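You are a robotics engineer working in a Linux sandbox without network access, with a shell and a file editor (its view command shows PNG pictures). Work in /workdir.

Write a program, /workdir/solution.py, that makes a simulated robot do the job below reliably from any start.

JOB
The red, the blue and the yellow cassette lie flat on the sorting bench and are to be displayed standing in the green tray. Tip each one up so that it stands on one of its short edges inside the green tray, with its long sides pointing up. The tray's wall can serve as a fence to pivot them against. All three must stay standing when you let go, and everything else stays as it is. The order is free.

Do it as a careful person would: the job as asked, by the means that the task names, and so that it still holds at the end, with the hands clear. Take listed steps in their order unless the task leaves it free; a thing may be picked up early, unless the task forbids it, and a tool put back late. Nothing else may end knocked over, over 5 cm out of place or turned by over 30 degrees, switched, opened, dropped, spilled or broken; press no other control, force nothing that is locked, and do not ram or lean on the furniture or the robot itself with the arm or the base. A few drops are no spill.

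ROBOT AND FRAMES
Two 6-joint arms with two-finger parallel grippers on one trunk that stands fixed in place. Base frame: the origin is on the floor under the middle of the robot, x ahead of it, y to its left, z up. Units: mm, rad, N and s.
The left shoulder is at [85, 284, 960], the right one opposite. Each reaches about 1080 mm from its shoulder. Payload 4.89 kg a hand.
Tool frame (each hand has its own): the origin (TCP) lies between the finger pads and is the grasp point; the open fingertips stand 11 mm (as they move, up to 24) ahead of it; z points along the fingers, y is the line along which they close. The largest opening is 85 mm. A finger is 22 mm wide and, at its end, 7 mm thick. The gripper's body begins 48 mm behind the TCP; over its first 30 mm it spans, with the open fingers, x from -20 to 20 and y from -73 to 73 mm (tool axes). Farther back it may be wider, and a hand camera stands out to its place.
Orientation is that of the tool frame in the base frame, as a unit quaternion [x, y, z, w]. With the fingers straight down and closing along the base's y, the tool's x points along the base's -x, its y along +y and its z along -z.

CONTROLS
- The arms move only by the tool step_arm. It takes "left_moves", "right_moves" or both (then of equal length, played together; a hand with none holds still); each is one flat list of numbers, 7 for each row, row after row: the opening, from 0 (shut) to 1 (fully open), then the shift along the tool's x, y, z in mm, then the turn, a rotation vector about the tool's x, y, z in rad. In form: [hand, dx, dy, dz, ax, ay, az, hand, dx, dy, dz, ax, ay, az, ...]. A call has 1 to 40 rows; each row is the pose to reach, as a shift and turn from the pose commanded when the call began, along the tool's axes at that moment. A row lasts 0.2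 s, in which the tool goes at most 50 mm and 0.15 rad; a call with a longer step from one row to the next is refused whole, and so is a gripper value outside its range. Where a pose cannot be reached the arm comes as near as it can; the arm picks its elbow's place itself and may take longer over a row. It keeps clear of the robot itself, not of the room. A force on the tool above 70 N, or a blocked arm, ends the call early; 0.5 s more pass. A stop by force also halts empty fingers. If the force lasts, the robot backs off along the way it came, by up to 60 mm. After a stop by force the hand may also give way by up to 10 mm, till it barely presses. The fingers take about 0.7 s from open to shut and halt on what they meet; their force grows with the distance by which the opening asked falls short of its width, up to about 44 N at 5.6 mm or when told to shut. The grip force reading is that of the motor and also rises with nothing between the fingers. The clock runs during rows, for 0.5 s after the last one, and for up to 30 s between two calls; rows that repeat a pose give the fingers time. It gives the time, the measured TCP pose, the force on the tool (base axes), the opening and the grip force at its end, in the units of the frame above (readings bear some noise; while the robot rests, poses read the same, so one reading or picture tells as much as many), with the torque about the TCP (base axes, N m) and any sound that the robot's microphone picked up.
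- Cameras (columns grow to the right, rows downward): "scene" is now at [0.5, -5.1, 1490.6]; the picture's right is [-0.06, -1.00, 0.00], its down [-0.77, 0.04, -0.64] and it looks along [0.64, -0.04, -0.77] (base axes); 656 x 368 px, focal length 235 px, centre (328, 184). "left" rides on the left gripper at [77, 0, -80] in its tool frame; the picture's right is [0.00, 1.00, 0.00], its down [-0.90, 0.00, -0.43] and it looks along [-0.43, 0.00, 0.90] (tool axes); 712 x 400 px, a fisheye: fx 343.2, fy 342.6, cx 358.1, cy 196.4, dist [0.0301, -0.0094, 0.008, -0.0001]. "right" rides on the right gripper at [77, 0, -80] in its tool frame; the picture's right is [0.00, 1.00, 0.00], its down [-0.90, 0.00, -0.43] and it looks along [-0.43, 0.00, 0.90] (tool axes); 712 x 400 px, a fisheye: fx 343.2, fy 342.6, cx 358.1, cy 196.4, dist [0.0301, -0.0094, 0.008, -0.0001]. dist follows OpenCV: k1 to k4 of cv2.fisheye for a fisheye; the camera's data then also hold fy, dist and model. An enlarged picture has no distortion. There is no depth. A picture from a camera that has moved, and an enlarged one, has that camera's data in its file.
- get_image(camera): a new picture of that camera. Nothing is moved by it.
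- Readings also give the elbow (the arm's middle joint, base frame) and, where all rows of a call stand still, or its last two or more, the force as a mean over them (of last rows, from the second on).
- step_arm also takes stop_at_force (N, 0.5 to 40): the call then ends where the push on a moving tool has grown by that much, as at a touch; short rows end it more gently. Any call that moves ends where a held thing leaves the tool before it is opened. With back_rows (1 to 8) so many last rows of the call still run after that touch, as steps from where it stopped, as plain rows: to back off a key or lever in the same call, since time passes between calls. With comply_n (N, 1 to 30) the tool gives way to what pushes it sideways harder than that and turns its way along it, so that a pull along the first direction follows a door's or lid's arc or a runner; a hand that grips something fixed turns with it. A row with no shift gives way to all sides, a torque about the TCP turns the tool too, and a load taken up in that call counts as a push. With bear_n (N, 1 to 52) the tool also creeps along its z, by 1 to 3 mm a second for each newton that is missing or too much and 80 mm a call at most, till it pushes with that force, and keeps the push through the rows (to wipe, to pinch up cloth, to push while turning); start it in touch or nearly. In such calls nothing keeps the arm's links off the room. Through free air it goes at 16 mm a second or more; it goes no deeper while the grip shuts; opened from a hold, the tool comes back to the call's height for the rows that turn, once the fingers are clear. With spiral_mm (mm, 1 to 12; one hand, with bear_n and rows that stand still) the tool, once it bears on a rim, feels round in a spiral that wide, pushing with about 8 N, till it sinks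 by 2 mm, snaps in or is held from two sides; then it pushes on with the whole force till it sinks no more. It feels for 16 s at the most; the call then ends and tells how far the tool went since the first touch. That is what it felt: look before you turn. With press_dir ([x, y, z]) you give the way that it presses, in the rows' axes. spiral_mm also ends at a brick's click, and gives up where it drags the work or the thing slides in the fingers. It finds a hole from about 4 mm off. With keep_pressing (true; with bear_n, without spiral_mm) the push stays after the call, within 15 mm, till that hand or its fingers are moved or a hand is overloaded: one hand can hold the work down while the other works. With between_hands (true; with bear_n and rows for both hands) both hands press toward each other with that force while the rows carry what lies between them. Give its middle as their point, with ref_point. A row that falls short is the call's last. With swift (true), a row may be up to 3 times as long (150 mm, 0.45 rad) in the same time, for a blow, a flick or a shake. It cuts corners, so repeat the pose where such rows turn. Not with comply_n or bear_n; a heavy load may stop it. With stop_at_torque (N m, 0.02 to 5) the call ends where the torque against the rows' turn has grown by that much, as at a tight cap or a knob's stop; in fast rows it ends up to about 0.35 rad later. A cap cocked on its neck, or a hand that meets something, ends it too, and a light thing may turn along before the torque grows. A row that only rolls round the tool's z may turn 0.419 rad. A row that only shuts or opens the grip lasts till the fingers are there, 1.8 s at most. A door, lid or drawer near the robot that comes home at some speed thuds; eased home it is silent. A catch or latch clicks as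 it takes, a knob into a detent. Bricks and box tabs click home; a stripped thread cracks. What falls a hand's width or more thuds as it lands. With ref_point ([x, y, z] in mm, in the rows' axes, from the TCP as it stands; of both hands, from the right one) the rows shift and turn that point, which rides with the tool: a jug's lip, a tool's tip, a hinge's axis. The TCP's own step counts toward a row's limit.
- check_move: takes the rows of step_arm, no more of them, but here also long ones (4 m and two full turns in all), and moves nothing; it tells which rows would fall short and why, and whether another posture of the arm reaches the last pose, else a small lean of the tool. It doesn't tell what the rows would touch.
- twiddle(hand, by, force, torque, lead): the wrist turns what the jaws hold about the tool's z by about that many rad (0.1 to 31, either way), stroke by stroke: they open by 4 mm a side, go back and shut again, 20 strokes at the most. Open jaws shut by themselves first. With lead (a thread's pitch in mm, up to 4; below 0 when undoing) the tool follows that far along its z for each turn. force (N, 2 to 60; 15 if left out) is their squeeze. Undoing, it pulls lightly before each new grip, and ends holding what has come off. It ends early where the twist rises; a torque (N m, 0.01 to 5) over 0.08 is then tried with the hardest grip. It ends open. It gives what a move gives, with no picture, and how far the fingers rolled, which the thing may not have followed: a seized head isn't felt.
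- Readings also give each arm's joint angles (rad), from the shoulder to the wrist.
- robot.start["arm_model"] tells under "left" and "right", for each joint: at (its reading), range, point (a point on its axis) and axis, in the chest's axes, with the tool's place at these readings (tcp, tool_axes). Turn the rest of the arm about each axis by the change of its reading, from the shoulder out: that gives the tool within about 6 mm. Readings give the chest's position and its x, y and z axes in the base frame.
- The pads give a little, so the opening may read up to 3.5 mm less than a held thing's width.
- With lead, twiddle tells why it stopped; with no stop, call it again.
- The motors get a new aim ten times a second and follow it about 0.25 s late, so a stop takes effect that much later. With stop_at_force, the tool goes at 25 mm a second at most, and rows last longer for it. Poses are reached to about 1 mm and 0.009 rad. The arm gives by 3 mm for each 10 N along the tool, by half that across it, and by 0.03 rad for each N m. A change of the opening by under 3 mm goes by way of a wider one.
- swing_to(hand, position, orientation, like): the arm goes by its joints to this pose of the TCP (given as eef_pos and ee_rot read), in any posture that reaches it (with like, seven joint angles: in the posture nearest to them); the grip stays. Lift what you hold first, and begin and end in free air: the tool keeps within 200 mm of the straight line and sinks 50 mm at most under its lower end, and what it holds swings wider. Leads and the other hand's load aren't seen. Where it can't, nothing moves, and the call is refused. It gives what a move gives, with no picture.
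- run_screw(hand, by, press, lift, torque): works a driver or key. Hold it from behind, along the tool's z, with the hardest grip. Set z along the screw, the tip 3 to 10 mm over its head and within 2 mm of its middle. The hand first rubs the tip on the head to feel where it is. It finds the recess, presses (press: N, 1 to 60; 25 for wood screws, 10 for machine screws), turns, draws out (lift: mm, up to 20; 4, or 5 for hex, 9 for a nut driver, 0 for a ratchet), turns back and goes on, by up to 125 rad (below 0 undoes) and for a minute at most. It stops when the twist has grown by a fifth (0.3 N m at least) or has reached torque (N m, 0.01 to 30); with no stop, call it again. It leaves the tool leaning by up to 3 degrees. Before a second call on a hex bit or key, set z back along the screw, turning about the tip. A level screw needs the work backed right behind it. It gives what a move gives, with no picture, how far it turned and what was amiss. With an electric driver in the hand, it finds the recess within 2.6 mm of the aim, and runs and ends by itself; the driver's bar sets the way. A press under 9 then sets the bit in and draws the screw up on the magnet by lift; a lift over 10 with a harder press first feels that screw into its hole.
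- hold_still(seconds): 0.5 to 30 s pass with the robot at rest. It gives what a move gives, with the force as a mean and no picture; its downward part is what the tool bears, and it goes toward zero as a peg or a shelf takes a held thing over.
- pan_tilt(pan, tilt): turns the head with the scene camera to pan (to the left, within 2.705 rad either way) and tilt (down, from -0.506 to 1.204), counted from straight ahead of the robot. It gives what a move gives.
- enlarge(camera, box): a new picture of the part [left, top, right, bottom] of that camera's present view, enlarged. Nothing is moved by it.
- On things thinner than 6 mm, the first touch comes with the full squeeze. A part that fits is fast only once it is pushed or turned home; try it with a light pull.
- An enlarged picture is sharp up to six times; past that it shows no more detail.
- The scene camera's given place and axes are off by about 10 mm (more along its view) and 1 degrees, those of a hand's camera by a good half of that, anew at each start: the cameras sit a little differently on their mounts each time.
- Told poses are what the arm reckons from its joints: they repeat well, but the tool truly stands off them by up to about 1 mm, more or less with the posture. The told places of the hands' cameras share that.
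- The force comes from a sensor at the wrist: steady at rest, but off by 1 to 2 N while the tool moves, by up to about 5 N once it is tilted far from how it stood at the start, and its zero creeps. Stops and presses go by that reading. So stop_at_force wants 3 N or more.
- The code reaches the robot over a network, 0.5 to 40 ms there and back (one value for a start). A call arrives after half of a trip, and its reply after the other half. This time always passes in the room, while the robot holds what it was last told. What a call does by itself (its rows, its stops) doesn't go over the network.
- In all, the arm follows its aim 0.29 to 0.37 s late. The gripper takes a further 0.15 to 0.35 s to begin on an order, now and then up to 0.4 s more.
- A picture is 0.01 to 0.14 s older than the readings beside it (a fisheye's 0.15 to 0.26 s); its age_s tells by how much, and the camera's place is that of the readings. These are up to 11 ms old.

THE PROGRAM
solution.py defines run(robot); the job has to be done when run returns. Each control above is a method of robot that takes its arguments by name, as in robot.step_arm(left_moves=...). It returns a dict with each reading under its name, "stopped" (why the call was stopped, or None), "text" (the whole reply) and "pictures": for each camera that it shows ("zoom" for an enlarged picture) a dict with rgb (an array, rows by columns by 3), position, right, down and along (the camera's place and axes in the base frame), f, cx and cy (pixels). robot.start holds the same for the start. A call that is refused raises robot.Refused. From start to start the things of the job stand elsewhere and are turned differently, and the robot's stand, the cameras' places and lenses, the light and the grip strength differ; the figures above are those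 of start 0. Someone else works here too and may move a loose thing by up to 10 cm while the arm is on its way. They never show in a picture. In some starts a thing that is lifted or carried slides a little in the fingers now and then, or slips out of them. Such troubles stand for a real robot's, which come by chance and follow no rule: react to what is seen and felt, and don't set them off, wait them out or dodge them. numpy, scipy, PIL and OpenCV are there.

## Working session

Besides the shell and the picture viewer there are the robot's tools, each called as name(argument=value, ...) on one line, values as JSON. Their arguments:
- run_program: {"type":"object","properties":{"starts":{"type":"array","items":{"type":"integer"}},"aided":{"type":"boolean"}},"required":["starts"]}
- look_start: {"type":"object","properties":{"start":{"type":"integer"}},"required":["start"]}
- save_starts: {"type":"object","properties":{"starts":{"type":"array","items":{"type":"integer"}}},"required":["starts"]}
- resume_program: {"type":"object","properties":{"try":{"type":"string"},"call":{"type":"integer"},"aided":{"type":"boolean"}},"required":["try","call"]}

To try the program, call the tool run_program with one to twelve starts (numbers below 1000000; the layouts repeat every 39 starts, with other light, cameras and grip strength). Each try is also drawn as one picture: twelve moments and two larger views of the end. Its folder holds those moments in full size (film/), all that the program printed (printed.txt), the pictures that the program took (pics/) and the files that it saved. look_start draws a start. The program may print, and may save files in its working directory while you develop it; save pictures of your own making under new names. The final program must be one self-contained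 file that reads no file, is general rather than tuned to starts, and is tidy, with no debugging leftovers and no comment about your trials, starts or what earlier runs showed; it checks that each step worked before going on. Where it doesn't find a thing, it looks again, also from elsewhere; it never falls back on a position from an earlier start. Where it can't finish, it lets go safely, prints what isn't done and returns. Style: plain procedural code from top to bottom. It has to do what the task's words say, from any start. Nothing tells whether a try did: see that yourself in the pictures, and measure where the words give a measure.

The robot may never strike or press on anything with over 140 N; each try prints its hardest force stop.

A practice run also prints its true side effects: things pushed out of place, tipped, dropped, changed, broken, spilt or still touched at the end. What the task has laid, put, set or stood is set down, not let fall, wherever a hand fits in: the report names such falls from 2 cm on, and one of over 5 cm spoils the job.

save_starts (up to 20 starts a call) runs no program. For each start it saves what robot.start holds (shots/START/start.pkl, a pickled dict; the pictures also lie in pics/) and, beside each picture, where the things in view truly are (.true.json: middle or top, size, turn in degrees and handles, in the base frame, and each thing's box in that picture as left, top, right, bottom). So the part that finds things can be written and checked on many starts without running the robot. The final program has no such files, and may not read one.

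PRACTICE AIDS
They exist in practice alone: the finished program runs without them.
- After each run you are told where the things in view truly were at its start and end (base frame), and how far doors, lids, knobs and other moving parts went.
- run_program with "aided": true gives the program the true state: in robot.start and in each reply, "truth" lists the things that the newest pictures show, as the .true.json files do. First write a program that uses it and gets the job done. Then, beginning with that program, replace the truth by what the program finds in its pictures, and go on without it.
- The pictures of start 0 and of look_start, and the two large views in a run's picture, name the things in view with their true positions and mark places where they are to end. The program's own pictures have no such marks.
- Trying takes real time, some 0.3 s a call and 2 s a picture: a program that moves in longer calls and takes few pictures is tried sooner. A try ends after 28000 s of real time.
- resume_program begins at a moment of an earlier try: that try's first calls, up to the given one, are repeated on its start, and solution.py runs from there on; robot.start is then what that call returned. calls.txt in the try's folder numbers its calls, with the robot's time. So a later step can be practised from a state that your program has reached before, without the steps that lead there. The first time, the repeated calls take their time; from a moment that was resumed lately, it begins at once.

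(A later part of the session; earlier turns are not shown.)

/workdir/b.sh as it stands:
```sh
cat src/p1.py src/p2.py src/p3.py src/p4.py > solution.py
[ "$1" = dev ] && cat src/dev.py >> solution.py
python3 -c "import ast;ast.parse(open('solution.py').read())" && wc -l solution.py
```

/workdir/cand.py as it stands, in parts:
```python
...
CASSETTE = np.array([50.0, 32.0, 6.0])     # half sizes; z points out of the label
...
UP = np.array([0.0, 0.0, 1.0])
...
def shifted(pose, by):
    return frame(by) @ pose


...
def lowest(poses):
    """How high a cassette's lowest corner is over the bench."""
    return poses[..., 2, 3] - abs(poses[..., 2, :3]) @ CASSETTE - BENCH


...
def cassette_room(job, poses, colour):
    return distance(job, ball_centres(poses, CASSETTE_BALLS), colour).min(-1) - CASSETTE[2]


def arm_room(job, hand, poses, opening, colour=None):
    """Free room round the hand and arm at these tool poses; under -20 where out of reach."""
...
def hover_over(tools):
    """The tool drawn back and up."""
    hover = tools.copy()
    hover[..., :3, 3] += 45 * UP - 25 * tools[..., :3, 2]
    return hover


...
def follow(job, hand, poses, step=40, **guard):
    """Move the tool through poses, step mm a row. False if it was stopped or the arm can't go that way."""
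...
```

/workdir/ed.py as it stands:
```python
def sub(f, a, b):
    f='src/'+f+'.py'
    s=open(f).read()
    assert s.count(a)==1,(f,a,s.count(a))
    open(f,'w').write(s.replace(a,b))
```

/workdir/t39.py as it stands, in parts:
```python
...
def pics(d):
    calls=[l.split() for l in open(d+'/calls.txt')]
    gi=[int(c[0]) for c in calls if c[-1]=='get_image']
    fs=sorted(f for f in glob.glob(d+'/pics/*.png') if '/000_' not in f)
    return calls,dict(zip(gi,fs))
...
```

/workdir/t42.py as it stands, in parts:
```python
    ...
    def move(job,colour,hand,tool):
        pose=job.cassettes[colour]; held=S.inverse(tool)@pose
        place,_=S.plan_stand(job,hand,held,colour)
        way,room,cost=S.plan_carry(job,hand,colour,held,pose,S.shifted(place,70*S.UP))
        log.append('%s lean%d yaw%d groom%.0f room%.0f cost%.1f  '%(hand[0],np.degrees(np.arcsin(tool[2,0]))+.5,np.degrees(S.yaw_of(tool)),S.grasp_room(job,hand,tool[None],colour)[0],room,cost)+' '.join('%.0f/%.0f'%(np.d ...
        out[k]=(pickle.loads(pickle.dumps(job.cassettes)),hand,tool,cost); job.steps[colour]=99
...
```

run_program(starts=[101,100,95,94,80,96])

```text
start 101: the program ran to its end; ended at 255 s after 195 calls; force stops 0; side effects: none; picture: runs/030_start101/film.png
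truly, at the start (base frame, mm): cassette middle [773.0, 397.0, 806.0], turned 62.0 degrees; sell tray top [748.0, 11.0, 804.0], turned 7.0 degrees; cassette middle [669.0, -239.0, 806.0], turned 139.0 degrees; cassette middle [965.0, 11.0, 806.0], turned -48.0 degrees; tray middle [748.0, 11.0, 825.0], turned 7.0 degrees; battery tester contact slider middle [937.0, -275.0, 837.0], slid to 0.0 (shut 0.0, open 13.0); battery middle [900.0, -390.0, 825.0], turned -33.0 degrees; battery middle [900.0, -426.0, 825.0], turned -56.0 degrees; battery tester middle [960.0, -240.0, 825.0], turned -90.0 degrees; battery middle [940.0, -390.0, 825.0], turned -71.0 degrees; battery middle [900.0, -462.0, 825.0], turned -47.0 degrees; battery middle [940.0, -426.0, 825.0], turned -59.0 degrees; cassette rewinder lid middle [977.0, 170.0, 879.0], turned to -0.0 degrees (shut 0.0, open 100.0)
truly, at the end (base frame, mm): cassette middle [750.0, -23.0, 854.0], turned 95.0 degrees; sell tray top [748.0, 11.0, 804.0], turned 7.0 degrees; cassette middle [692.0, 42.0, 854.0], turned 95.0 degrees; cassette middle [799.0, 54.0, 854.0], turned -85.0 degrees
truly, parts that move: battery tester contact slider slides from 0 (shut) to 13 (open) mm: 0 at the start, 0 to 0 on the way, 0 at the end; cassette rewinder lid turns from 0 (shut) to 100 (open) degrees: -0 at the start, -0 to -0 on the way, -0 at the end; hinged disc case lid turns from 0 (shut) to 120 (open) degrees: -0 at the start, -0 to -0 on the way, -0 at the end; disc cleaner crank turns from 0 (shut) to 360 (open) degrees: 0 at the start, 0 to 0 on the way, 0 at the end; disc cleaner lid turns from 0 (shut) to 100 (open) degrees: -0 at the start, -0 to -0 on the way, -0 at the end; cassette rewinder crank turns from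 0 (shut) to 360 (open) degrees: 0 at the start, 0 to 0 on the way, 0 at the end; music box lid turns from 0 (shut) to 100 (open) degrees: -0 at the start, -0 to -0 on the way, -0 at the end; music box crank turns from 0 (shut) to 360 (open) degrees: 0 at the start, 0 to 0 on the way, 0 at the end
survey3 DROP slide-y (1.58,1mm,1deg) pick-y set (1.27,1mm,1deg) pick-r set (1.70,2mm,1deg) pick-b noheld set

start 100: the program ran to its end; ended at 284 s after 216 calls; force stops 0; side effects: none; picture: runs/030_start100/film.png
truly, at the start (base frame, mm): cassette middle [803.0, 240.0, 806.0], turned -4.0 degrees; sell tray top [752.0, 11.0, 804.0], turned -94.0 degrees; cassette middle [784.0, -247.0, 806.0], turned 112.0 degrees; cassette middle [1055.0, -107.0, 806.0], turned -20.0 degrees; battery middle [900.0, -390.0, 825.0], turned -33.0 degrees; battery middle [900.0, -426.0, 825.0], turned -56.0 degrees; battery middle [900.0, -462.0, 825.0], turned -47.0 degrees; battery tester contact slider middle [937.0, -275.0, 837.0], slid to 0.0 (shut 0.0, open 13.0); tray middle [752.0, 11.0, 825.0], turned -94.0 degrees; battery middle [940.0, -390.0, 825.0], turned -71.0 degrees; battery middle [940.0, -426.0, 825.0], turned -59.0 degrees; battery middle [940.0, -462.0, 825.0], turned -23.0 degrees
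truly, at the end (base frame, mm): cassette middle [731.0, -25.0, 854.0], turned -52.0 degrees; sell tray top [752.0, 11.0, 804.0], turned -94.0 degrees; cassette middle [697.0, 51.0, 854.0], turned -22.0 degrees; cassette middle [805.0, 41.0, 854.0], turned -52.0 degrees
truly, parts that move: battery tester contact slider slides from 0 (shut) to 13 (open) mm: 0 at the start, 0 to 0 on the way, 0 at the end; hinged disc case lid turns from 0 (shut) to 120 (open) degrees: -0 at the start, -0 to -0 on the way, -0 at the end; disc cleaner crank turns from 0 (shut) to 360 (open) degrees: 0 at the start, 0 to 0 on the way, 0 at the end; disc cleaner lid turns from 0 (shut) to 100 (open) degrees: -0 at the start, -0 to -0 on the way, -0 at the end; cassette rewinder lid turns from 0 (shut) to 100 (open) degrees: -0 at the start, -0 to -0 on the way, -0 at the end; cassette rewinder crank turns from 0 (shut) to 360 (open) degrees: 0 at the start, 0 to 0 on the way, 0 at the end; mantel clock winding key turns from 0 (shut) to 360 (open) degrees: 0 at the start, 0 to 0 on the way, 0 at the end; music box lid turns from 0 (shut) to 100 (open) degrees: -0 at the start, -0 to -0 on the way, -0 at the end
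survey3 (1.38,1mm,1deg) pick-y set DROP slide-r NOPICK-r (1.24,2mm,0deg) pick-r noheld set NOPICK-b NOPICK-b (1.30,2mm,1deg) pick-b noheld set

start 95: the program ran to its end; ended at 224 s after 191 calls; force stops 0; side effects: none; picture: runs/030_start95/film.png
truly, at the start (base frame, mm): cassette middle [780.0, 323.0, 806.0], turned 55.0 degrees; sell tray top [714.0, 84.0, 804.0], turned -25.0 degrees; cassette middle [757.0, -274.0, 806.0], turned -101.0 degrees; cassette middle [1038.0, -153.0, 806.0], turned 77.0 degrees; tray middle [714.0, 84.0, 825.0], turned -25.0 degrees; battery tester contact slider middle [937.0, -325.0, 837.0], slid to 0.0 (shut 0.0, open 13.0); battery middle [900.0, -440.0, 825.0], turned -33.0 degrees; battery middle [900.0, -476.0, 825.0], turned -56.0 degrees
truly, at the end (base frame, mm): cassette middle [699.0, 52.0, 854.0], turned 87.0 degrees; sell tray top [714.0, 84.0, 804.0], turned -25.0 degrees; cassette middle [681.0, 140.0, 854.0], turned 87.0 degrees; cassette middle [777.0, 95.0, 854.0], turned -93.0 degrees
truly, parts that move: battery tester contact slider slides from 0 (shut) to 13 (open) mm: 0 at the start, 0 to 0 on the way, 0 at the end; disc cleaner lid turns from 0 (shut) to 100 (open) degrees: -0 at the start, -0 to -0 on the way, -0 at the end; disc cleaner crank turns from 0 (shut) to 360 (open) degrees: 0 at the start, 0 to 0 on the way, 0 at the end; hinged disc case lid turns from 0 (shut) to 120 (open) degrees: -0 at the start, -0 to -0 on the way, -0 at the end; cassette rewinder lid turns from 0 (shut) to 100 (open) degrees: -0 at the start, -0 to -0 on the way, -0 at the end; cassette rewinder crank turns from 0 (shut) to 360 (open) degrees: 0 at the start, 0 to 0 on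 the way, 0 at the end; mantel clock winding key turns from 0 (shut) to 360 (open) degrees: 0 at the start, 0 to 0 on the way, 0 at the end; music box lid turns from 0 (shut) to 100 (open) degrees: -0 at the start, -0 to -0 on the way, -0 at the end
survey3 slide-y (1.31,2mm,1deg) pick-y set (1.20,2mm,1deg) pick-r set (1.17,1mm,0deg) pick-b noheld set

start 94: the program ran to its end; ended at 236 s after 197 calls; force stops 0; side effects: none; picture: runs/030_start94/film.png
truly, at the start (base frame, mm): cassette middle [700.0, 318.0, 806.0], turned -95.0 degrees; sell tray top [755.0, 79.0, 804.0], turned -1.0 degrees; cassette middle [795.0, -287.0, 806.0], turned 117.0 degrees; cassette middle [924.0, -103.0, 806.0], turned 105.0 degrees; tray middle [755.0, 79.0, 825.0], turned -1.0 degrees; cassette rewinder lid middle [977.0, 120.0, 879.0], turned to -0.0 degrees (shut 0.0, open 100.0); hinged disc case lid middle [934.0, 380.0, 809.0], turned to -0.0 degrees (shut 0.0, open 120.0); battery middle [900.0, -440.0, 825.0], turned -33.0 degrees; hinged disc case middle [935.0, 380.0, 804.0], turned -90.0 degrees; battery tester contact slider middle [937.0, -325.0, 837.0], slid to 0.0 (shut 0.0, open 13.0); cassette rewinder middle [980.0, 120.0, 837.0], turned -90.0 degrees; battery middle [900.0, -476.0, 825.0], turned -56.0 degrees; battery middle [900.0, -512.0, 825.0], turned -47.0 degrees; battery middle [940.0, -440.0, 825.0], turned -71.0 degrees; battery tester middle [960.0, -290.0, 825.0], turned -90.0 degrees; battery middle [940.0, -476.0, 825.0], turned -59.0 degrees
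truly, at the end (base frame, mm): cassette middle [699.0, 98.0, 854.0], turned -176.0 degrees; sell tray top [755.0, 79.0, 804.0], turned -1.0 degrees; cassette middle [754.0, 43.0, 854.0], turned -125.0 degrees; cassette middle [827.0, 115.0, 854.0], turned 55.0 degrees
truly, parts that move: cassette rewinder lid turns from 0 (shut) to 100 (open) degrees: -0 at the start, -0 to -0 on the way, -0 at the end; hinged disc case lid turns from 0 (shut) to 120 (open) degrees: -0 at the start, -0 to -0 on the way, -0 at the end; battery tester contact slider slides from 0 (shut) to 13 (open) mm: 0 at the start, 0 to 0 on the way, 0 at the end; cassette rewinder crank turns from 0 (shut) to 360 (open) degrees: 0 at the start, 0 to 0 on the way, 0 at the end; disc cleaner lid turns from 0 (shut) to 100 (open) degrees: -0 at the start, -0 to -0 on the way, -0 at the end; disc cleaner crank turns from 0 (shut) to 360 (open) degrees: 0 at the start, 0 to 0 on the way, 0 at the end; mantel clock second hand turns from 0 (shut) to 360 (open) degrees: 0 at the start, 0 to 0 on the way, 0 at the end; mantel clock winding key turns from 0 (shut) to 360 (open) degrees: 0 at the start, 0 to 0 on the way, 0 at the end
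survey3 (1.19,2mm,1deg) pick-y set (1.27,2mm,1deg) pick-b set NOPICK-r NOPICK-r (1.19,2mm,2deg) pick-r noheld set

start 80: the program ran to its end; ended at 295 s after 219 calls; force stops 0; side effects: sell tray was pushed out of place; picture: runs/030_start80/film.png
truly, at the start (base frame, mm): cassette middle [768.0, 247.0, 806.0], turned 143.0 degrees; sell tray top [740.0, -42.0, 804.0], turned 95.0 degrees; cassette middle [816.0, -424.0, 806.0], turned 104.0 degrees; cassette middle [955.0, -42.0, 806.0], turned 7.0 degrees; battery tester contact slider middle [937.0, -325.0, 837.0], slid to 0.0 (shut 0.0, open 13.0); battery middle [900.0, -440.0, 825.0], turned -33.0 degrees; battery middle [900.0, -476.0, 825.0], turned -56.0 degrees; battery middle [940.0, -440.0, 825.0], turned -71.0 degrees; battery middle [900.0, -512.0, 825.0], turned -47.0 degrees; battery tester middle [960.0, -290.0, 825.0], turned -90.0 degrees; battery middle [940.0, -476.0, 825.0], turned -59.0 degrees; tray middle [740.0, -42.0, 825.0], turned 95.0 degrees; battery middle [940.0, -512.0, 825.0], turned -23.0 degrees; cassette rewinder lid middle [977.0, 120.0, 879.0], turned to -0.0 degrees (shut 0.0, open 100.0); hinged disc case lid middle [934.0, 380.0, 809.0], turned to -0.0 degrees (shut 0.0, open 120.0); hinged disc case middle [935.0, 380.0, 804.0], turned -90.0 degrees
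truly, at the end (base frame, mm): cassette middle [627.0, 106.0, 854.0], turned -156.0 degrees; sell tray top [693.0, 105.0, 804.0], turned 119.0 degrees; cassette middle [705.0, 68.0, 854.0], turned -164.0 degrees; cassette middle [720.0, 154.0, 854.0], turned 16.0 degrees
truly, parts that move: battery tester contact slider slides from 0 (shut) to 13 (open) mm: 0 at the start, 0 to 0 on the way, 0 at the end; cassette rewinder lid turns from 0 (shut) to 100 (open) degrees: -0 at the start, -0 to -0 on the way, -0 at the end; hinged disc case lid turns from 0 (shut) to 120 (open) degrees: -0 at the start, -0 to -0 on the way, -0 at the end; disc cleaner lid turns from 0 (shut) to 100 (open) degrees: -0 at the start, -0 to -0 on the way, -0 at the end; disc cleaner crank turns from 0 (shut) to 360 (open) degrees: 0 at the start, 0 to 0 on the way, 0 at the end; cassette rewinder crank turns from 0 (shut) to 360 (open) degrees: 0 at the start, 0 to 0 on the way, 0 at the end; mantel clock winding key turns from 0 (shut) to 360 (open) degrees: 0 at the start, 0 to 0 on the way, 0 at the end; music box lid turns from 0 (shut) to 100 (open) degrees: -0 at the start, -0 to -0 on the way, -0 at the end
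survey3 slide-y (1.47,1mm,1deg) pick-y traymoved traymoved set (1.55,1mm,1deg) pick-b set slide-r DROP slide-r (1.11,1mm,1deg) pick-r noheld set

start 96: the program ran to its end; ended at 239 s after 191 calls; force stops 0; side effects: none; picture: runs/030_start96/film.png
truly, at the start (base frame, mm): cassette middle [840.0, 259.0, 806.0], turned 99.0 degrees; sell tray top [757.0, 37.0, 804.0], turned -1.0 degrees; cassette middle [741.0, -229.0, 806.0], turned 152.0 degrees; cassette middle [978.0, -6.0, 806.0], turned 7.0 degrees; tray middle [757.0, 37.0, 825.0], turned -1.0 degrees
truly, at the end (base frame, mm): cassette middle [756.0, 1.0, 854.0], turned 116.0 degrees; sell tray top [757.0, 37.0, 804.0], turned -1.0 degrees; cassette middle [700.0, 73.0, 854.0], turned -172.0 degrees; cassette middle [808.0, 71.0, 854.0], turned -64.0 degrees
truly, parts that move: hinged disc case lid turns from 0 (shut) to 120 (open) degrees: -0 at the start, -0 to -0 on the way, -0 at the end; disc cleaner lid turns from 0 (shut) to 100 (open) degrees: -0 at the start, -0 to -0 on the way, -0 at the end; disc cleaner crank turns from 0 (shut) to 360 (open) degrees: 0 at the start, 0 to 0 on the way, 0 at the end; cassette rewinder lid turns from 0 (shut) to 100 (open) degrees: -0 at the start, -0 to -0 on the way, -0 at the end; cassette rewinder crank turns from 0 (shut) to 360 (open) degrees: 0 at the start, 0 to 0 on the way, 0 at the end; battery tester contact slider slides from 0 (shut) to 13 (open) mm: 0 at the start, 0 to 0 on the way, 0 at the end; mantel clock second hand turns from 0 (shut) to 360 (open) degrees: 0 at the start, 0 to 0 on the way, 0 at the end; mantel clock winding key turns from 0 (shut) to 360 (open) degrees: 0 at the start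, 0 to 0 on the way, 0 at the end
survey3 slide-y (1.20,2mm,1deg) pick-y set (1.21,1mm,1deg) pick-r set (1.47,1mm,1deg) pick-b noheld set
```

```bash
cd /workdir && sed -n 1,45p runs/030_start80/log.txt | cut -c1-260; sed -n 84,135p runs/030_start80/calls.txt | grep -v check_move | tr '\n' ';'; echo; grep -h "left the tool" -B3 -A2 runs/030_start{101,100,80}/log.txt | cut -c1-220
```

```text
[0] survey from view 0
[84] survey {'yellow': '<955.1,-42.6,806.0 yaw8 xz0.0 zz1.00>', 'red': '<766.8,245.9,806.0 yaw143 xz0.0 zz1.00>', 'blue': '<816.8,-425.8,806.0 yaw104 xz0.0 zz1.00>'} <739.0,-43.6,825.0 yaw95 xz0.0 zz1.00> [array([-0.4, -6. , -5.3]), array([ 0.2, -0.2, -8.3])]
[84] plan_grasp  yellow -> (left,<933.6,-45.5,822.3 yaw8 xz25.0 zz-0.91>,15.9,15.5)
[84] plan_slide  yellow -> (right,70,arr(9, 4, 4),<1005.1,-142.6,806.0 yaw-37 xz0.0 zz1.00>)
[89] look #26 right <952.2,-49.2,899.5 yaw68 xz25.1 zz-0.91> 70.4 []
[89] find_near   yellow -> <955.7,-43.4,807.0 yaw7 xz0.2 zz1.00>
[89] sight  yellow -> True
[89] approach  right yellow <956.3,-39.8,831.5 yaw68 xz25.0 zz-0.91> -> <956.9,-40.5,831.5 yaw67 xz25.0 zz-0.91>
[93]   stop t=101.7 stopped in row 9 (right hand): the force on the tool changed by as much as was asked; the commanded pose now lies on the row's line, as far along as the tool got [957.0, -40.6, 831.5] [0.5, 0.6, 1.1] 70.4
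[100] look #27 right <997.1,-145.4,898.9 yaw23 xz24.7 zz-0.91> 70.4 []
[100] find_near   yellow -> <1004.7,-141.0,806.7 yaw-37 xz-1.5 zz1.00>
[100] sight  yellow -> True
[100] slide  yellow right 70 arr(9, 4, 4) <1005.1,-142.6,806.0 yaw-37 xz0.0 zz1.00> -> None
[100] plan_grasp  yellow -> (right,<981.6,-123.5,821.8 yaw-37 xz45.0 zz-0.71>,19.5,4.6)
[105] look #28 right <967.6,-112.3,884.3 yaw-37 xz45.0 zz-0.71> 85.2 []
[105] find_near   yellow -> <1005.1,-140.8,806.9 yaw-37 xz-1.3 zz1.00>
[105] sight  yellow -> True
[105] approach  right yellow <981.6,-123.5,821.8 yaw-37 xz45.0 zz-0.71> -> <981.9,-123.5,821.8 yaw-37 xz45.0 zz-0.71>
[113] look #29 right <981.3,-123.8,822.2 yaw-37 xz44.9 zz-0.71> 64.0 []
[113] pick  yellow right <981.6,-123.5,821.8 yaw-37 xz45.0 zz-0.71> -> <9.2,-0.0,32.1 yaw0 xz44.9 zz-0.71>
[113]    carry room 15.5 cost 4.6 0/2 15/24 30/24 45/49 45/24 60/24 75/24 90/24 90/24 90/24 90/24 90/24 90/49 90/74 90/74 90/74 90/74 90/49 90/49 90/74
[118] look #30 right <773.9,-4.3,953.2 yaw-175 xz-45.2 zz-0.70> 64.0 []
[118] held_pose   yellow <9.2,-0.0,32.1 yaw0 xz44.9 zz-0.71> -> <25.2,-0.0,51.1 yaw0 xz45.2 zz-0.70>
[118] tray_moved   -> True
[118]    carry room 23.0 cost 5.0 90/51 90/74 90/74 90/51 90/49 90/24 90/24 90/49 90/51 90/74
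[121] look #31 right <718.1,126.8,978.1 yaw-151 xz-44.9 zz-0.71> 64.4 []
[121] held_pose   yellow <25.2,-0.0,51.1 yaw0 xz45.2 zz-0.70> -> <21.3,-0.0,52.0 yaw0 xz50.5 zz-0.64>
[121] tray_moved   -> True
[121]    carry room 45.0 cost 0.2 95/79 90/74
[124] look #32 right <705.2,148.4,978.5 yaw-152 xz-39.5 zz-0.77> 64.4 []
[124] held_pose   yellow <21.3,-0.0,52.0 yaw0 xz50.5 zz-0.64> -> <21.5,-0.0,52.0 yaw0 xz50.4 zz-0.64>
[124] tray_moved   -> False
[124] bring  yellow right <9.2,-0.0,32.1 yaw0 xz44.9 zz-0.71> -> (<719.2,156.6,854.0 yaw-155 xz-90.0 zz0.00>,<21.5,-0.0,52.0 yaw0 xz50.4 zz-0.64>)
[128]   stop t=161.4 stopped in row 11 (right hand): the force on the tool changed by as much as was asked; the commanded pose now lies on the row's line, as far along as the tool got [704.7, 149.2, 908.8] [-0.8, 0.6, -0.6] 64.4
[129] look #33 right <704.7,149.2,908.8 yaw-152 xz-39.9 zz-0.77> 64.4 []
[129] held_pose   yellow <21.5,-0.0,52.0 yaw0 xz50.4 zz-0.64> -> <20.8,-0.0,52.5 yaw0 xz50.2 zz-0.64>
[129] set_down  yellow right <21.5,-0.0,52.0 yaw0 xz50.4 zz-0.64> <719.2,156.6,854.0 yaw-155 xz-90.0 zz0.00> -> True
[133] look #34 right <690.4,140.7,972.9 yaw-152 xz-39.6 zz-0.77> 85.2 []
[133] find_near   yellow -> <722.3,151.9,853.0 yaw-135 xz-89.6 zz0.01>
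[133] sight  yellow -> True
[133] plan_grasp  blue -> (right,<809.9,-397.7,821.8 yaw-76 xz45.0 zz-0.71>,27.0,2.7)
[138] look #35 right <804.5,-380.6,884.0 yaw-77 xz45.0 zz-0.71> 85.2 []
[138] find_near   blue -> <817.5,-425.3,806.5 yaw104 xz-0.0 zz1.00>
[138] sight  blue -> True
[138] approach  right blue <809.9,-397.7,821.8 yaw-76 xz45.0 zz-0.71> -> <810.5,-397.2,821.8 yaw-76 xz45.0 zz-0.71>
84 59.2 s get_image;86 89.8 s step_arm;88 95.7 s step_arm;89 95.8 s get_image;91 99.3 s step_arm;93 101.7 s step_arm;95 102.7 s step_arm;97 108.2 s step_arm;99 110.7 s step_arm;100 110.7 s get_image;102 122.3 s step_arm;104 128.8 s step_arm;105 128.8 s get_image;107 130.0 s step_arm;109 132.8 s step_arm;111 135.4 s step_arm;112 137.3 s step_arm;113 137.3 s get_image;115 147.5 s step_arm;117 150.9 s step_arm;118 151.0 s get_image;120 155.5 s step_arm;121 155.5 s get_image;123 156.9 s step_arm;124 156.9 s get_image;126 158.7 s step_arm;128 161.4 s step_arm;129 161.4 s get_image;130 163.0 s step_arm;132 165.6 s step_arm;133 165.7 s get_image;135 168.5 s step_arm;
[89] sight  yellow -> True
[89] approach  right yellow <958.1,4.4,831.5 yaw32 xz25.0 zz-0.91> -> <957.9,5.3,831.5 yaw32 xz25.0 zz-0.91>
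[93]   stop t=100.4 stopped in row 11 (right hand): the force on the tool changed by as much as was asked; the commanded pose now lies on the row's line, as far along as the tool got [958.1, 5.7, 829.9] [0.5, 0.8, 2.4] 7
[101]   stop t=110.3 stopped in row 3 (right hand): the held thing left the tool; the commanded pose is now the measured one [1010.4, -123.2, 830.5] [0.8, 0.7, 1.0] 70.4
[102] look #27 right <1010.4,-123.2,830.5 yaw47 xz24.8 zz-0.91> 70.4 []
[102] find_near   yellow -> <1014.2,-113.9,796.1 yaw-33 xz0.1 zz1.00>
--
[120] sight  red -> True
[120] approach  left red <803.6,239.1,831.7 yaw46 xz35.0 zz-0.82> -> <802.3,239.2,831.7 yaw46 xz35.0 zz-0.82>
[124]   stop t=152.5 stopped in row 10 (left hand): the force on the tool changed by as much as was asked; the commanded pose now lies on the row's line, as far along as the tool got [802.0, 239.5, 831.2] [0.2, -0.1, 0.2
[130]   stop t=156.7 stopped in row 3 (left hand): the held thing left the tool; the commanded pose is now the measured one [803.5, 239.5, 834.5] [0.5, 0.4, 0.1] 70.5
[131] look #32 left <803.5,239.5,834.5 yaw31 xz35.2 zz-0.82> 70.5 []
[131] find_near   red -> <805.3,240.6,802.9 yaw-16 xz0.5 zz1.00>
--
[175] sight  red -> True
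[175] approach  left red <771.4,254.2,831.7 yaw-138 xz35.0 zz-0.82> -> <771.0,254.6,831.7 yaw-138 xz35.0 zz-0.82>
[179]   stop t=245.2 stopped in row 8 (left hand): the force on the tool changed by as much as was asked; the commanded pose now lies on the row's line, as far along as the tool got [771.2, 254.7, 831.9] [2.2, -0.6, 1.3]
[185]   stop t=250.6 stopped in row 3 (left hand): the held thing left the tool; the commanded pose is now the measured one [796.1, 304.7, 833.2] [3.5, 0.2, 0.9] 70.4
[186] look #43 left <796.1,304.7,833.2 yaw-153 xz35.2 zz-0.82> 70.4 []
[186] find_near   red -> <793.4,302.4,796.7 yaw127 xz-0.3 zz1.00>
```

View /workdir/runs/030_start80/film.png

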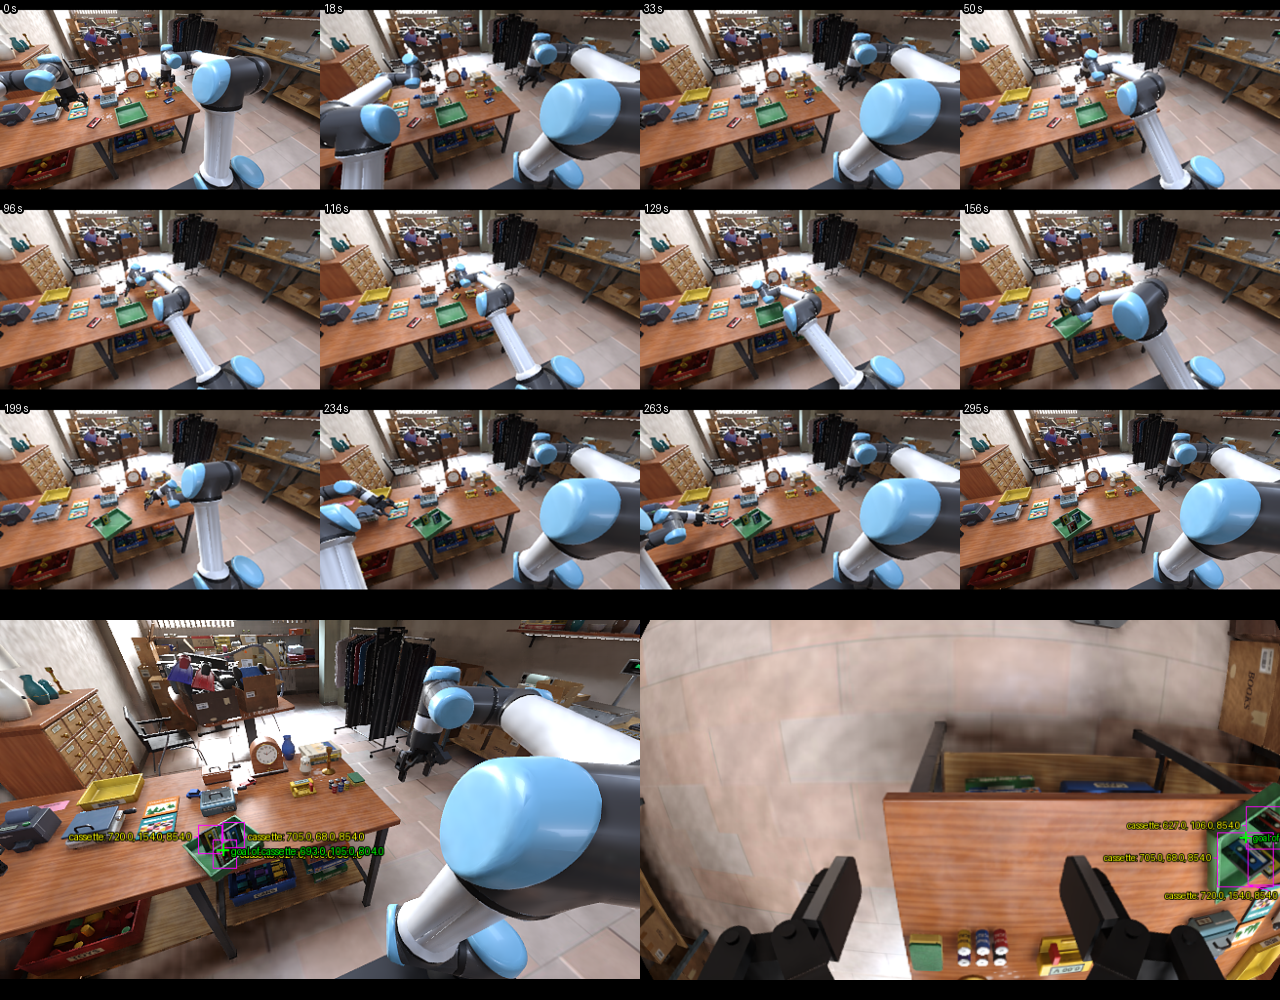

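```bash
cd /workdir && python3 - <<'E'
from t39 import *
calls,P=pics('runs/030_start80')
ims=[]
for g in (113,118,121,124):
    im=cv2.imread(P[g]); cv2.putText(im,str(g),(5,20),0,.6,(0,255,255),2); ims.append(im)
cv2.imwrite('v/g2.png',np.vstack([np.hstack(ims[:2]),np.hstack(ims[2:])]))
E
for r in 030_start100 030_start94 029_start62; do echo == $r; grep -E "^\[[0-9]+\] pick .*None" -B5 runs/$r/log.txt | grep -vE "sight|look" | cut -c1-200; done
```

```text
== 030_start100
[131]    tight path -25.5 <760.5,253.4,884.5 yaw-16 xz45.0 zz-0.71> top 885.0
[136] find_near   red -> <829.2,221.0,805.2 yaw44 xz-0.5 zz1.00>
[136] approach  left red <777.4,248.6,821.8 yaw-16 xz45.0 zz-0.71> -> None
[136] pick  red left <777.4,248.6,821.8 yaw-16 xz45.0 zz-0.71> -> None
--
[163] plan_grasp  blue -> (right,<796.1,-273.8,821.8 yaw112 xz45.0 zz-0.71>,27.7,3.5)
[170] find_near   blue -> <786.1,-247.4,805.1 yaw112 xz-0.3 zz1.00>
[170] approach  right blue <796.1,-273.8,821.8 yaw112 xz45.0 zz-0.71> -> <796.8,-274.3,821.8 yaw112 xz45.0 zz-0.71>
[180] pick  blue right <796.1,-273.8,821.8 yaw112 xz45.0 zz-0.71> -> None
[180] plan_grasp  blue -> (right,<800.0,-282.5,821.3 yaw112 xz50.0 zz-0.64>,26.4,3.5)
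[183] find_near   blue -> <721.3,-230.5,804.9 yaw113 xz-0.4 zz1.00>
[183] approach  right blue <800.0,-282.5,821.3 yaw112 xz50.0 zz-0.64> -> None
[183] pick  blue right <800.0,-282.5,821.3 yaw112 xz50.0 zz-0.64> -> None
== 030_start94
[144] plan_grasp  red -> (left,<703.2,346.2,821.8 yaw-95 xz45.0 zz-0.71>,25.8,2.4)
[151] find_near   red -> <701.2,319.6,806.2 yaw-95 xz-0.2 zz1.00>
[151] approach  left red <703.2,346.2,821.8 yaw-95 xz45.0 zz-0.71> -> <703.6,348.5,821.8 yaw-95 xz45.0 zz-0.71>
[161] pick  red left <703.2,346.2,821.8 yaw-95 xz45.0 zz-0.71> -> None
[161] plan_grasp  red -> (left,<704.2,355.4,821.8 yaw-95 xz45.0 zz-0.71>,26.0,2.4)
[164] find_near   red -> <795.8,289.4,805.9 yaw-95 xz0.2 zz1.00>
[164] approach  left red <704.2,355.4,821.8 yaw-95 xz45.0 zz-0.71> -> None
[164] pick  red left <704.2,355.4,821.8 yaw-95 xz45.0 zz-0.71> -> None
== 029_start62
[129] plan_grasp  red -> (left,<787.0,422.2,821.8 yaw-118 xz45.0 zz-0.71>,20.0)
[136] find_near   red -> <780.6,454.8,806.5 yaw63 xz-0.6 zz1.00>
[136] approach  left red <787.0,422.2,821.8 yaw-118 xz45.0 zz-0.71> -> None
[136] pick  red left <787.0,422.2,821.8 yaw-118 xz45.0 zz-0.71> -> None
[136] plan_grasp  red -> (left,<793.7,480.6,821.8 yaw-117 xz45.0 zz-0.71>,16.4)
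[139] find_near   red -> <782.6,475.4,805.7 yaw63 xz-0.0 zz1.00>
[139] approach  left red <793.7,480.6,821.8 yaw-117 xz45.0 zz-0.71> -> None
[139] pick  red left <793.7,480.6,821.8 yaw-117 xz45.0 zz-0.71> -> None
```

View /workdir/v/g2.png

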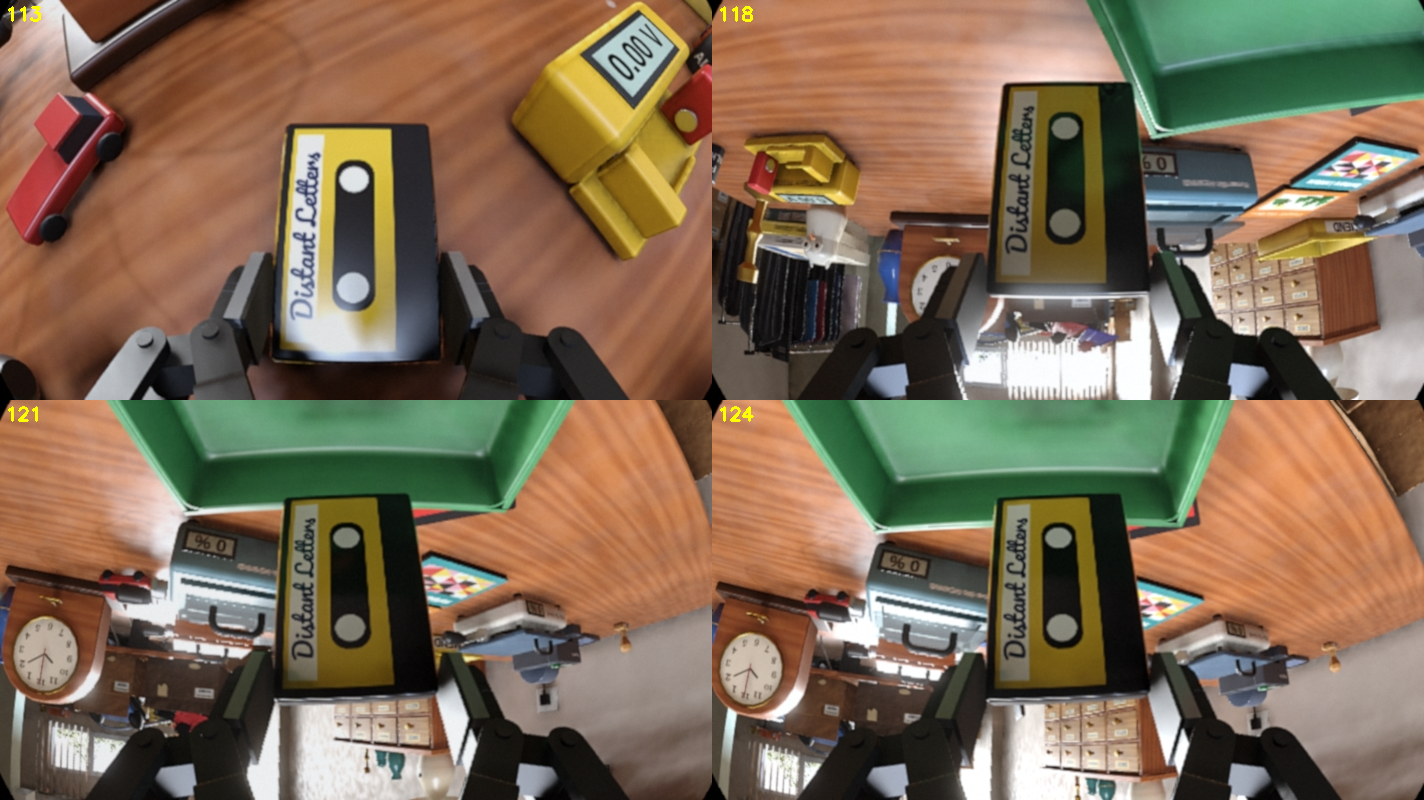

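```bash
cd /workdir && python3 - <<'E'
from ed import sub
sub('p1','''OVER_RIM = 70.0                            # a cassette comes in this high over the tray's floor
''','''OVER_RIM = 90.0                            # a cassette comes in this high over the tray's floor
SLIP = 30.0                                # an upright cassette can slide down this far and still be held
''')
sub('p3','''    if straight[2] > 5 and not''','''    if straight[2] > 6 and not''')
sub('p3','''    The search runs over the distance gone, the height, the pitch and the heading.
''','''    It keeps clear of things even if it slides down in the fingers.
    The search runs over the distance gone, the height, the pitch and the heading.
''')
sub('p3','''np.array([-50, -25, 0, 28, 58, 90])''','''np.array([-70, -45, -20, 0, 35, 70])''')
sub('p3','''    lift = lowest(poses)
''','''    lift, slipped = lowest(poses), poses.copy()
    slipped[:, 2, 3] -= SLIP * abs(poses[:, 2, 0])
''')
sub('p3','''    room = np.minimum(arm_room(job, hand, tools, 2 * CASSETTE[1], colour), cassette_room(job, poses, colour))
    room = np.minimum(room, np.where(on_the_spot & (lift > -1), 30, 2 * lift + 8))
''','''    room = np.min([arm_room(job, hand, tools, 2 * CASSETTE[1], colour), cassette_room(job, poses, colour),
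                   cassette_room(job, slipped, colour) + 9, np.where(on_the_spot & (lift > -1), 30, 2 * lift + 8)], 0)
''')
sub('p3','''    weights = seconds * (cost[here] + cost[there]) / 2 + 1e5 * (abs(wrist[here] - wrist[there]) > 2)
''','''    weights = seconds * (cost[here] + cost[there]) / 2 + 0.012 * abs(lift[here] - lift[there])
    weights += 1e5 * (abs(wrist[here] - wrist[there]) > 2)
''')
sub('p4','''(room < 9 or cost > 10)''','''(room < 9 or cost > 11)''')
sub('p4','''    follow(job, hand, [lifted, hover_over(shifted(lifted, -5 * UP))], 10)
''','''    for pose in (lifted, hover_over(shifted(lifted, -5 * UP))):
        follow(job, hand, [pose], 10)
''')
E
sh b.sh; awk 'length>120{print FILENAME": "FNR": "length}' solution.py; cp solution.py cand.py
sed -i 's/S.shifted(place,70\*S.UP)/S.shifted(place,S.OVER_RIM*S.UP)/; s/ for w in way if S.tipping(held,w@held)\[2\]<1.1)/ for w in way)/' t42.py
export OMP_NUM_THREADS=1 OPENBLAS_NUM_THREADS=1; python3 t42.py cand 0,2,4,6,8,10,12,14,16,18,22,24,26,28,30,32,34,36,38 > v/o0.txt 2>&1 & python3 t42.py cand 1,3,5,7,9,13,15,17,19,23,25,27,29,31,33,35 > v/o1.txt 2>&1; wait; cat v/o0.txt v/o1.txt | sort -n | sed -E 's/( [0-9]+\/[0-9]+)(\1)+/\1/g; s/lean/L/; s/groom/g/; s/room/r/' | cut -c1-200
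```

```text
1486 solution.py
0 (902,25) 10s r L45 yaw96 g13 r13 cost6.0  0/2 15/24 30/24 45/24 60/24 75/24 90/24 90/49 90/74 90/94
1 (973,-11) 17s slide70(1023,-86,-14) r L30 yaw-14 g25 r15 cost7.8  0/24 15/24 30/24 45/24 60/24 75/24 90/24 90/49 90/74 90/94
2 (954,-41) 18s slide70(1029,-141,-22) r L45 yaw-22 g27 r22 cost6.2  0/2 15/24 30/24 45/24 60/24 75/24 90/24 90/49 90/74 90/94
3 (1085,-162) 15s slide20(1085,-212,-164) r L30 yaw15 g5 r12 cost21.1  0/24 0/49 0/74 15/49 15/74 30/49 45/49 60/49 75/49 90/49 75/49 90/49 90/74 90/94
4 (1073,-217) 12s slide20(973,-117,-120) r L30 yaw59 g23 r22 cost5.7  0/2 15/24 30/24 45/24 60/24 75/24 90/24 90/49 90/74 90/94
5 (985,-34) 14s slide70(960,-109,145) r L45 yaw-34 g30 r21 cost5.2  0/2 15/24 30/24 45/24 60/24 75/24 90/24 90/49 90/74 90/94
6 (992,-37) 2s slide20(942,-62,84) r L45 yaw84 g24 r16 cost5.5  0/2 15/24 30/24 45/24 60/24 75/24 90/24 90/49 90/74 90/94
7 (920,-23) 10s r L45 yaw97 g18 r22 cost5.8  0/2 15/24 30/24 45/24 60/24 75/24 90/24 90/49 90/74 90/94
8 (1072,-113) 22s slide20(1047,-63,-154) r L45 yaw25 g21 r22 cost6.4  0/2 15/24 30/24 45/24 60/24 75/24 90/24 90/49 90/74 90/94
9 (1030,-154) 18s slide20(1030,-104,-116) r L40 yaw63 g11 r14 cost10.7  0/24 0/49 15/49 30/49 30/74 45/74 60/74 75/74 90/74 90/94
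10 (950,-141) 11s slide70(1025,-166,-37) r L45 yaw-37 g25 r17 cost10.5  0/2 15/24 30/24 45/49 45/74 60/94 75/94 90/94
12 (823,-149) 1s r L45 yaw-37 g30 r22 cost5.3  0/2 15/24 30/24 45/24 60/24 75/24 90/24 90/49 90/74 90/94
13 (956,-48) 13s l L35 yaw16 g10 r22 cost6.3  0/24 15/24 30/24 45/24 60/24 75/24 90/24 90/49 90/74 90/94
14 (946,-49) 10s r L45 yaw58 g22 r23 cost5.2  0/2 15/2 30/24 45/24 60/24 75/24 90/24 90/49 90/74 90/94
15 (954,37) 18s slide20(1004,-12,10) l L45 yaw10 g24 r21 cost7.3  0/2 15/24 30/24 45/24 60/24 75/24 90/24 90/49 90/74 90/94
16 (923,-102) 11s l L30 yaw-74 g20 r22 cost7.2  0/24 15/24 30/24 45/24 60/24 75/24 90/24 90/49 90/74 90/94
17 (1039,-154) 12s slide70(964,-79,62) r L45 yaw62 g30 r22 cost4.9  0/2 15/24 30/24 45/24 60/24 75/24 90/24 90/49 90/74 90/94
18 (978,-6) 19s slide70(903,-131,36) r L45 yaw36 g27 r22 cost4.8  0/2 15/2 30/2 45/24 60/24 75/24 90/24 90/49 90/74 90/94
19 (1017,-5) 14s slide20(967,-55,-163) l L40 yaw16 g24 r18 cost6.6  0/24 15/24 30/24 45/24 60/24 75/24 90/24 90/49 90/74 90/94
22 (1054,-106) 13s r L45 yaw-19 g18 r11 cost8.6  0/2 15/24 30/24 45/2 60/24 75/24 90/24 90/49 90/74 90/94
23 (964,10) 17s slide70(1014,-114,-33) r L45 yaw-33 g18 r14 cost7.6  0/2 15/24 30/24 45/24 60/24 75/24 90/24 90/49 90/74 90/94
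24 (997,-20) 19s slide70(1022,-45,141) l L40 yaw-38 g9 r14 cost16.2  0/24 15/24 15/49 30/24 30/49 30/74 45/74 60/74 75/74 90/94
25 (1043,-79) 18s r L45 yaw-6 g30 r22 cost6.4  0/2 15/24 30/24 45/24 60/24 75/24 90/24 90/49 90/74 90/94
26 (1020,-178) 15s slide20(1020,-128,-6) r L40 yaw-6 g26 r22 cost6.1  0/2 15/24 30/24 45/24 60/24 75/24 90/24 90/49 90/74 90/94
27 (949,-103) 21s r L45 yaw-3 g15 r22 cost5.6  0/2 15/2 30/24 45/24 60/24 75/24 90/24 90/49 90/74 90/94
28 (976,-110) 17s slide70(976,-85,77) r L35 yaw77 g4 r11 cost10.7  0/24 15/49 15/74 30/49 45/24 60/24 75/24 90/24 90/49 90/74 90/94
29 (814,-176) 8s r L45 yaw-44 g30 r22 cost4.2  0/2 15/2 30/1 45/2 60/2 75/2 90/24 90/49 90/74 90/94
30 (1078,-166) 16s slide70(978,-91,53) r L45 yaw53 g29 r22 cost6.3  0/2 15/2 30/24 45/24 60/24 75/24 90/24 90/49 90/74 90/94
31 (1088,-212) 32s slide20(1038,-87,-17) r L45 yaw-17 g26 r20 cost6.2  0/2 15/24 30/24 45/24 60/24 75/24 90/24 90/49 90/74 90/94
32 (1007,38) 14s slide20(957,-36,-97) r L30 yaw82 g14 r16 cost8.6  0/24 0/49 15/74 30/49 45/49 60/49 75/49 90/49 90/74 90/94
33 (998,-119) 15s slide70(998,-144,146) r L45 yaw-33 g29 r22 cost5.0  0/2 15/2 30/24 45/24 60/24 75/24 90/24 90/49 90/74 90/94
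34 (1011,-3) 13s slide70(986,-78,63) r L25 yaw63 g18 r11 cost6.8  0/24 15/24 30/24 45/24 60/24 75/24 90/24 90/49 90/74 90/94
35 (987,-93) 24s slide20(1037,-43,30) r L45 yaw30 g29 r17 cost6.9  0/2 15/24 30/24 45/24 60/24 75/24 90/24 90/49 90/74 90/94
36 (1047,-104) 17s slide70(997,-54,-111) r L30 yaw68 g14 r12 cost9.9  0/24 15/24 30/24 45/24 60/24 75/24 90/49 90/74 90/94
38 (929,10) 12s l L25 yaw24 g25 r22 cost7.0  0/24 15/49 30/49 45/49 60/49 75/49 90/49 90/74 90/94
```

```bash
cd /workdir && sh b.sh dev
```

```text
1608 solution.py
```

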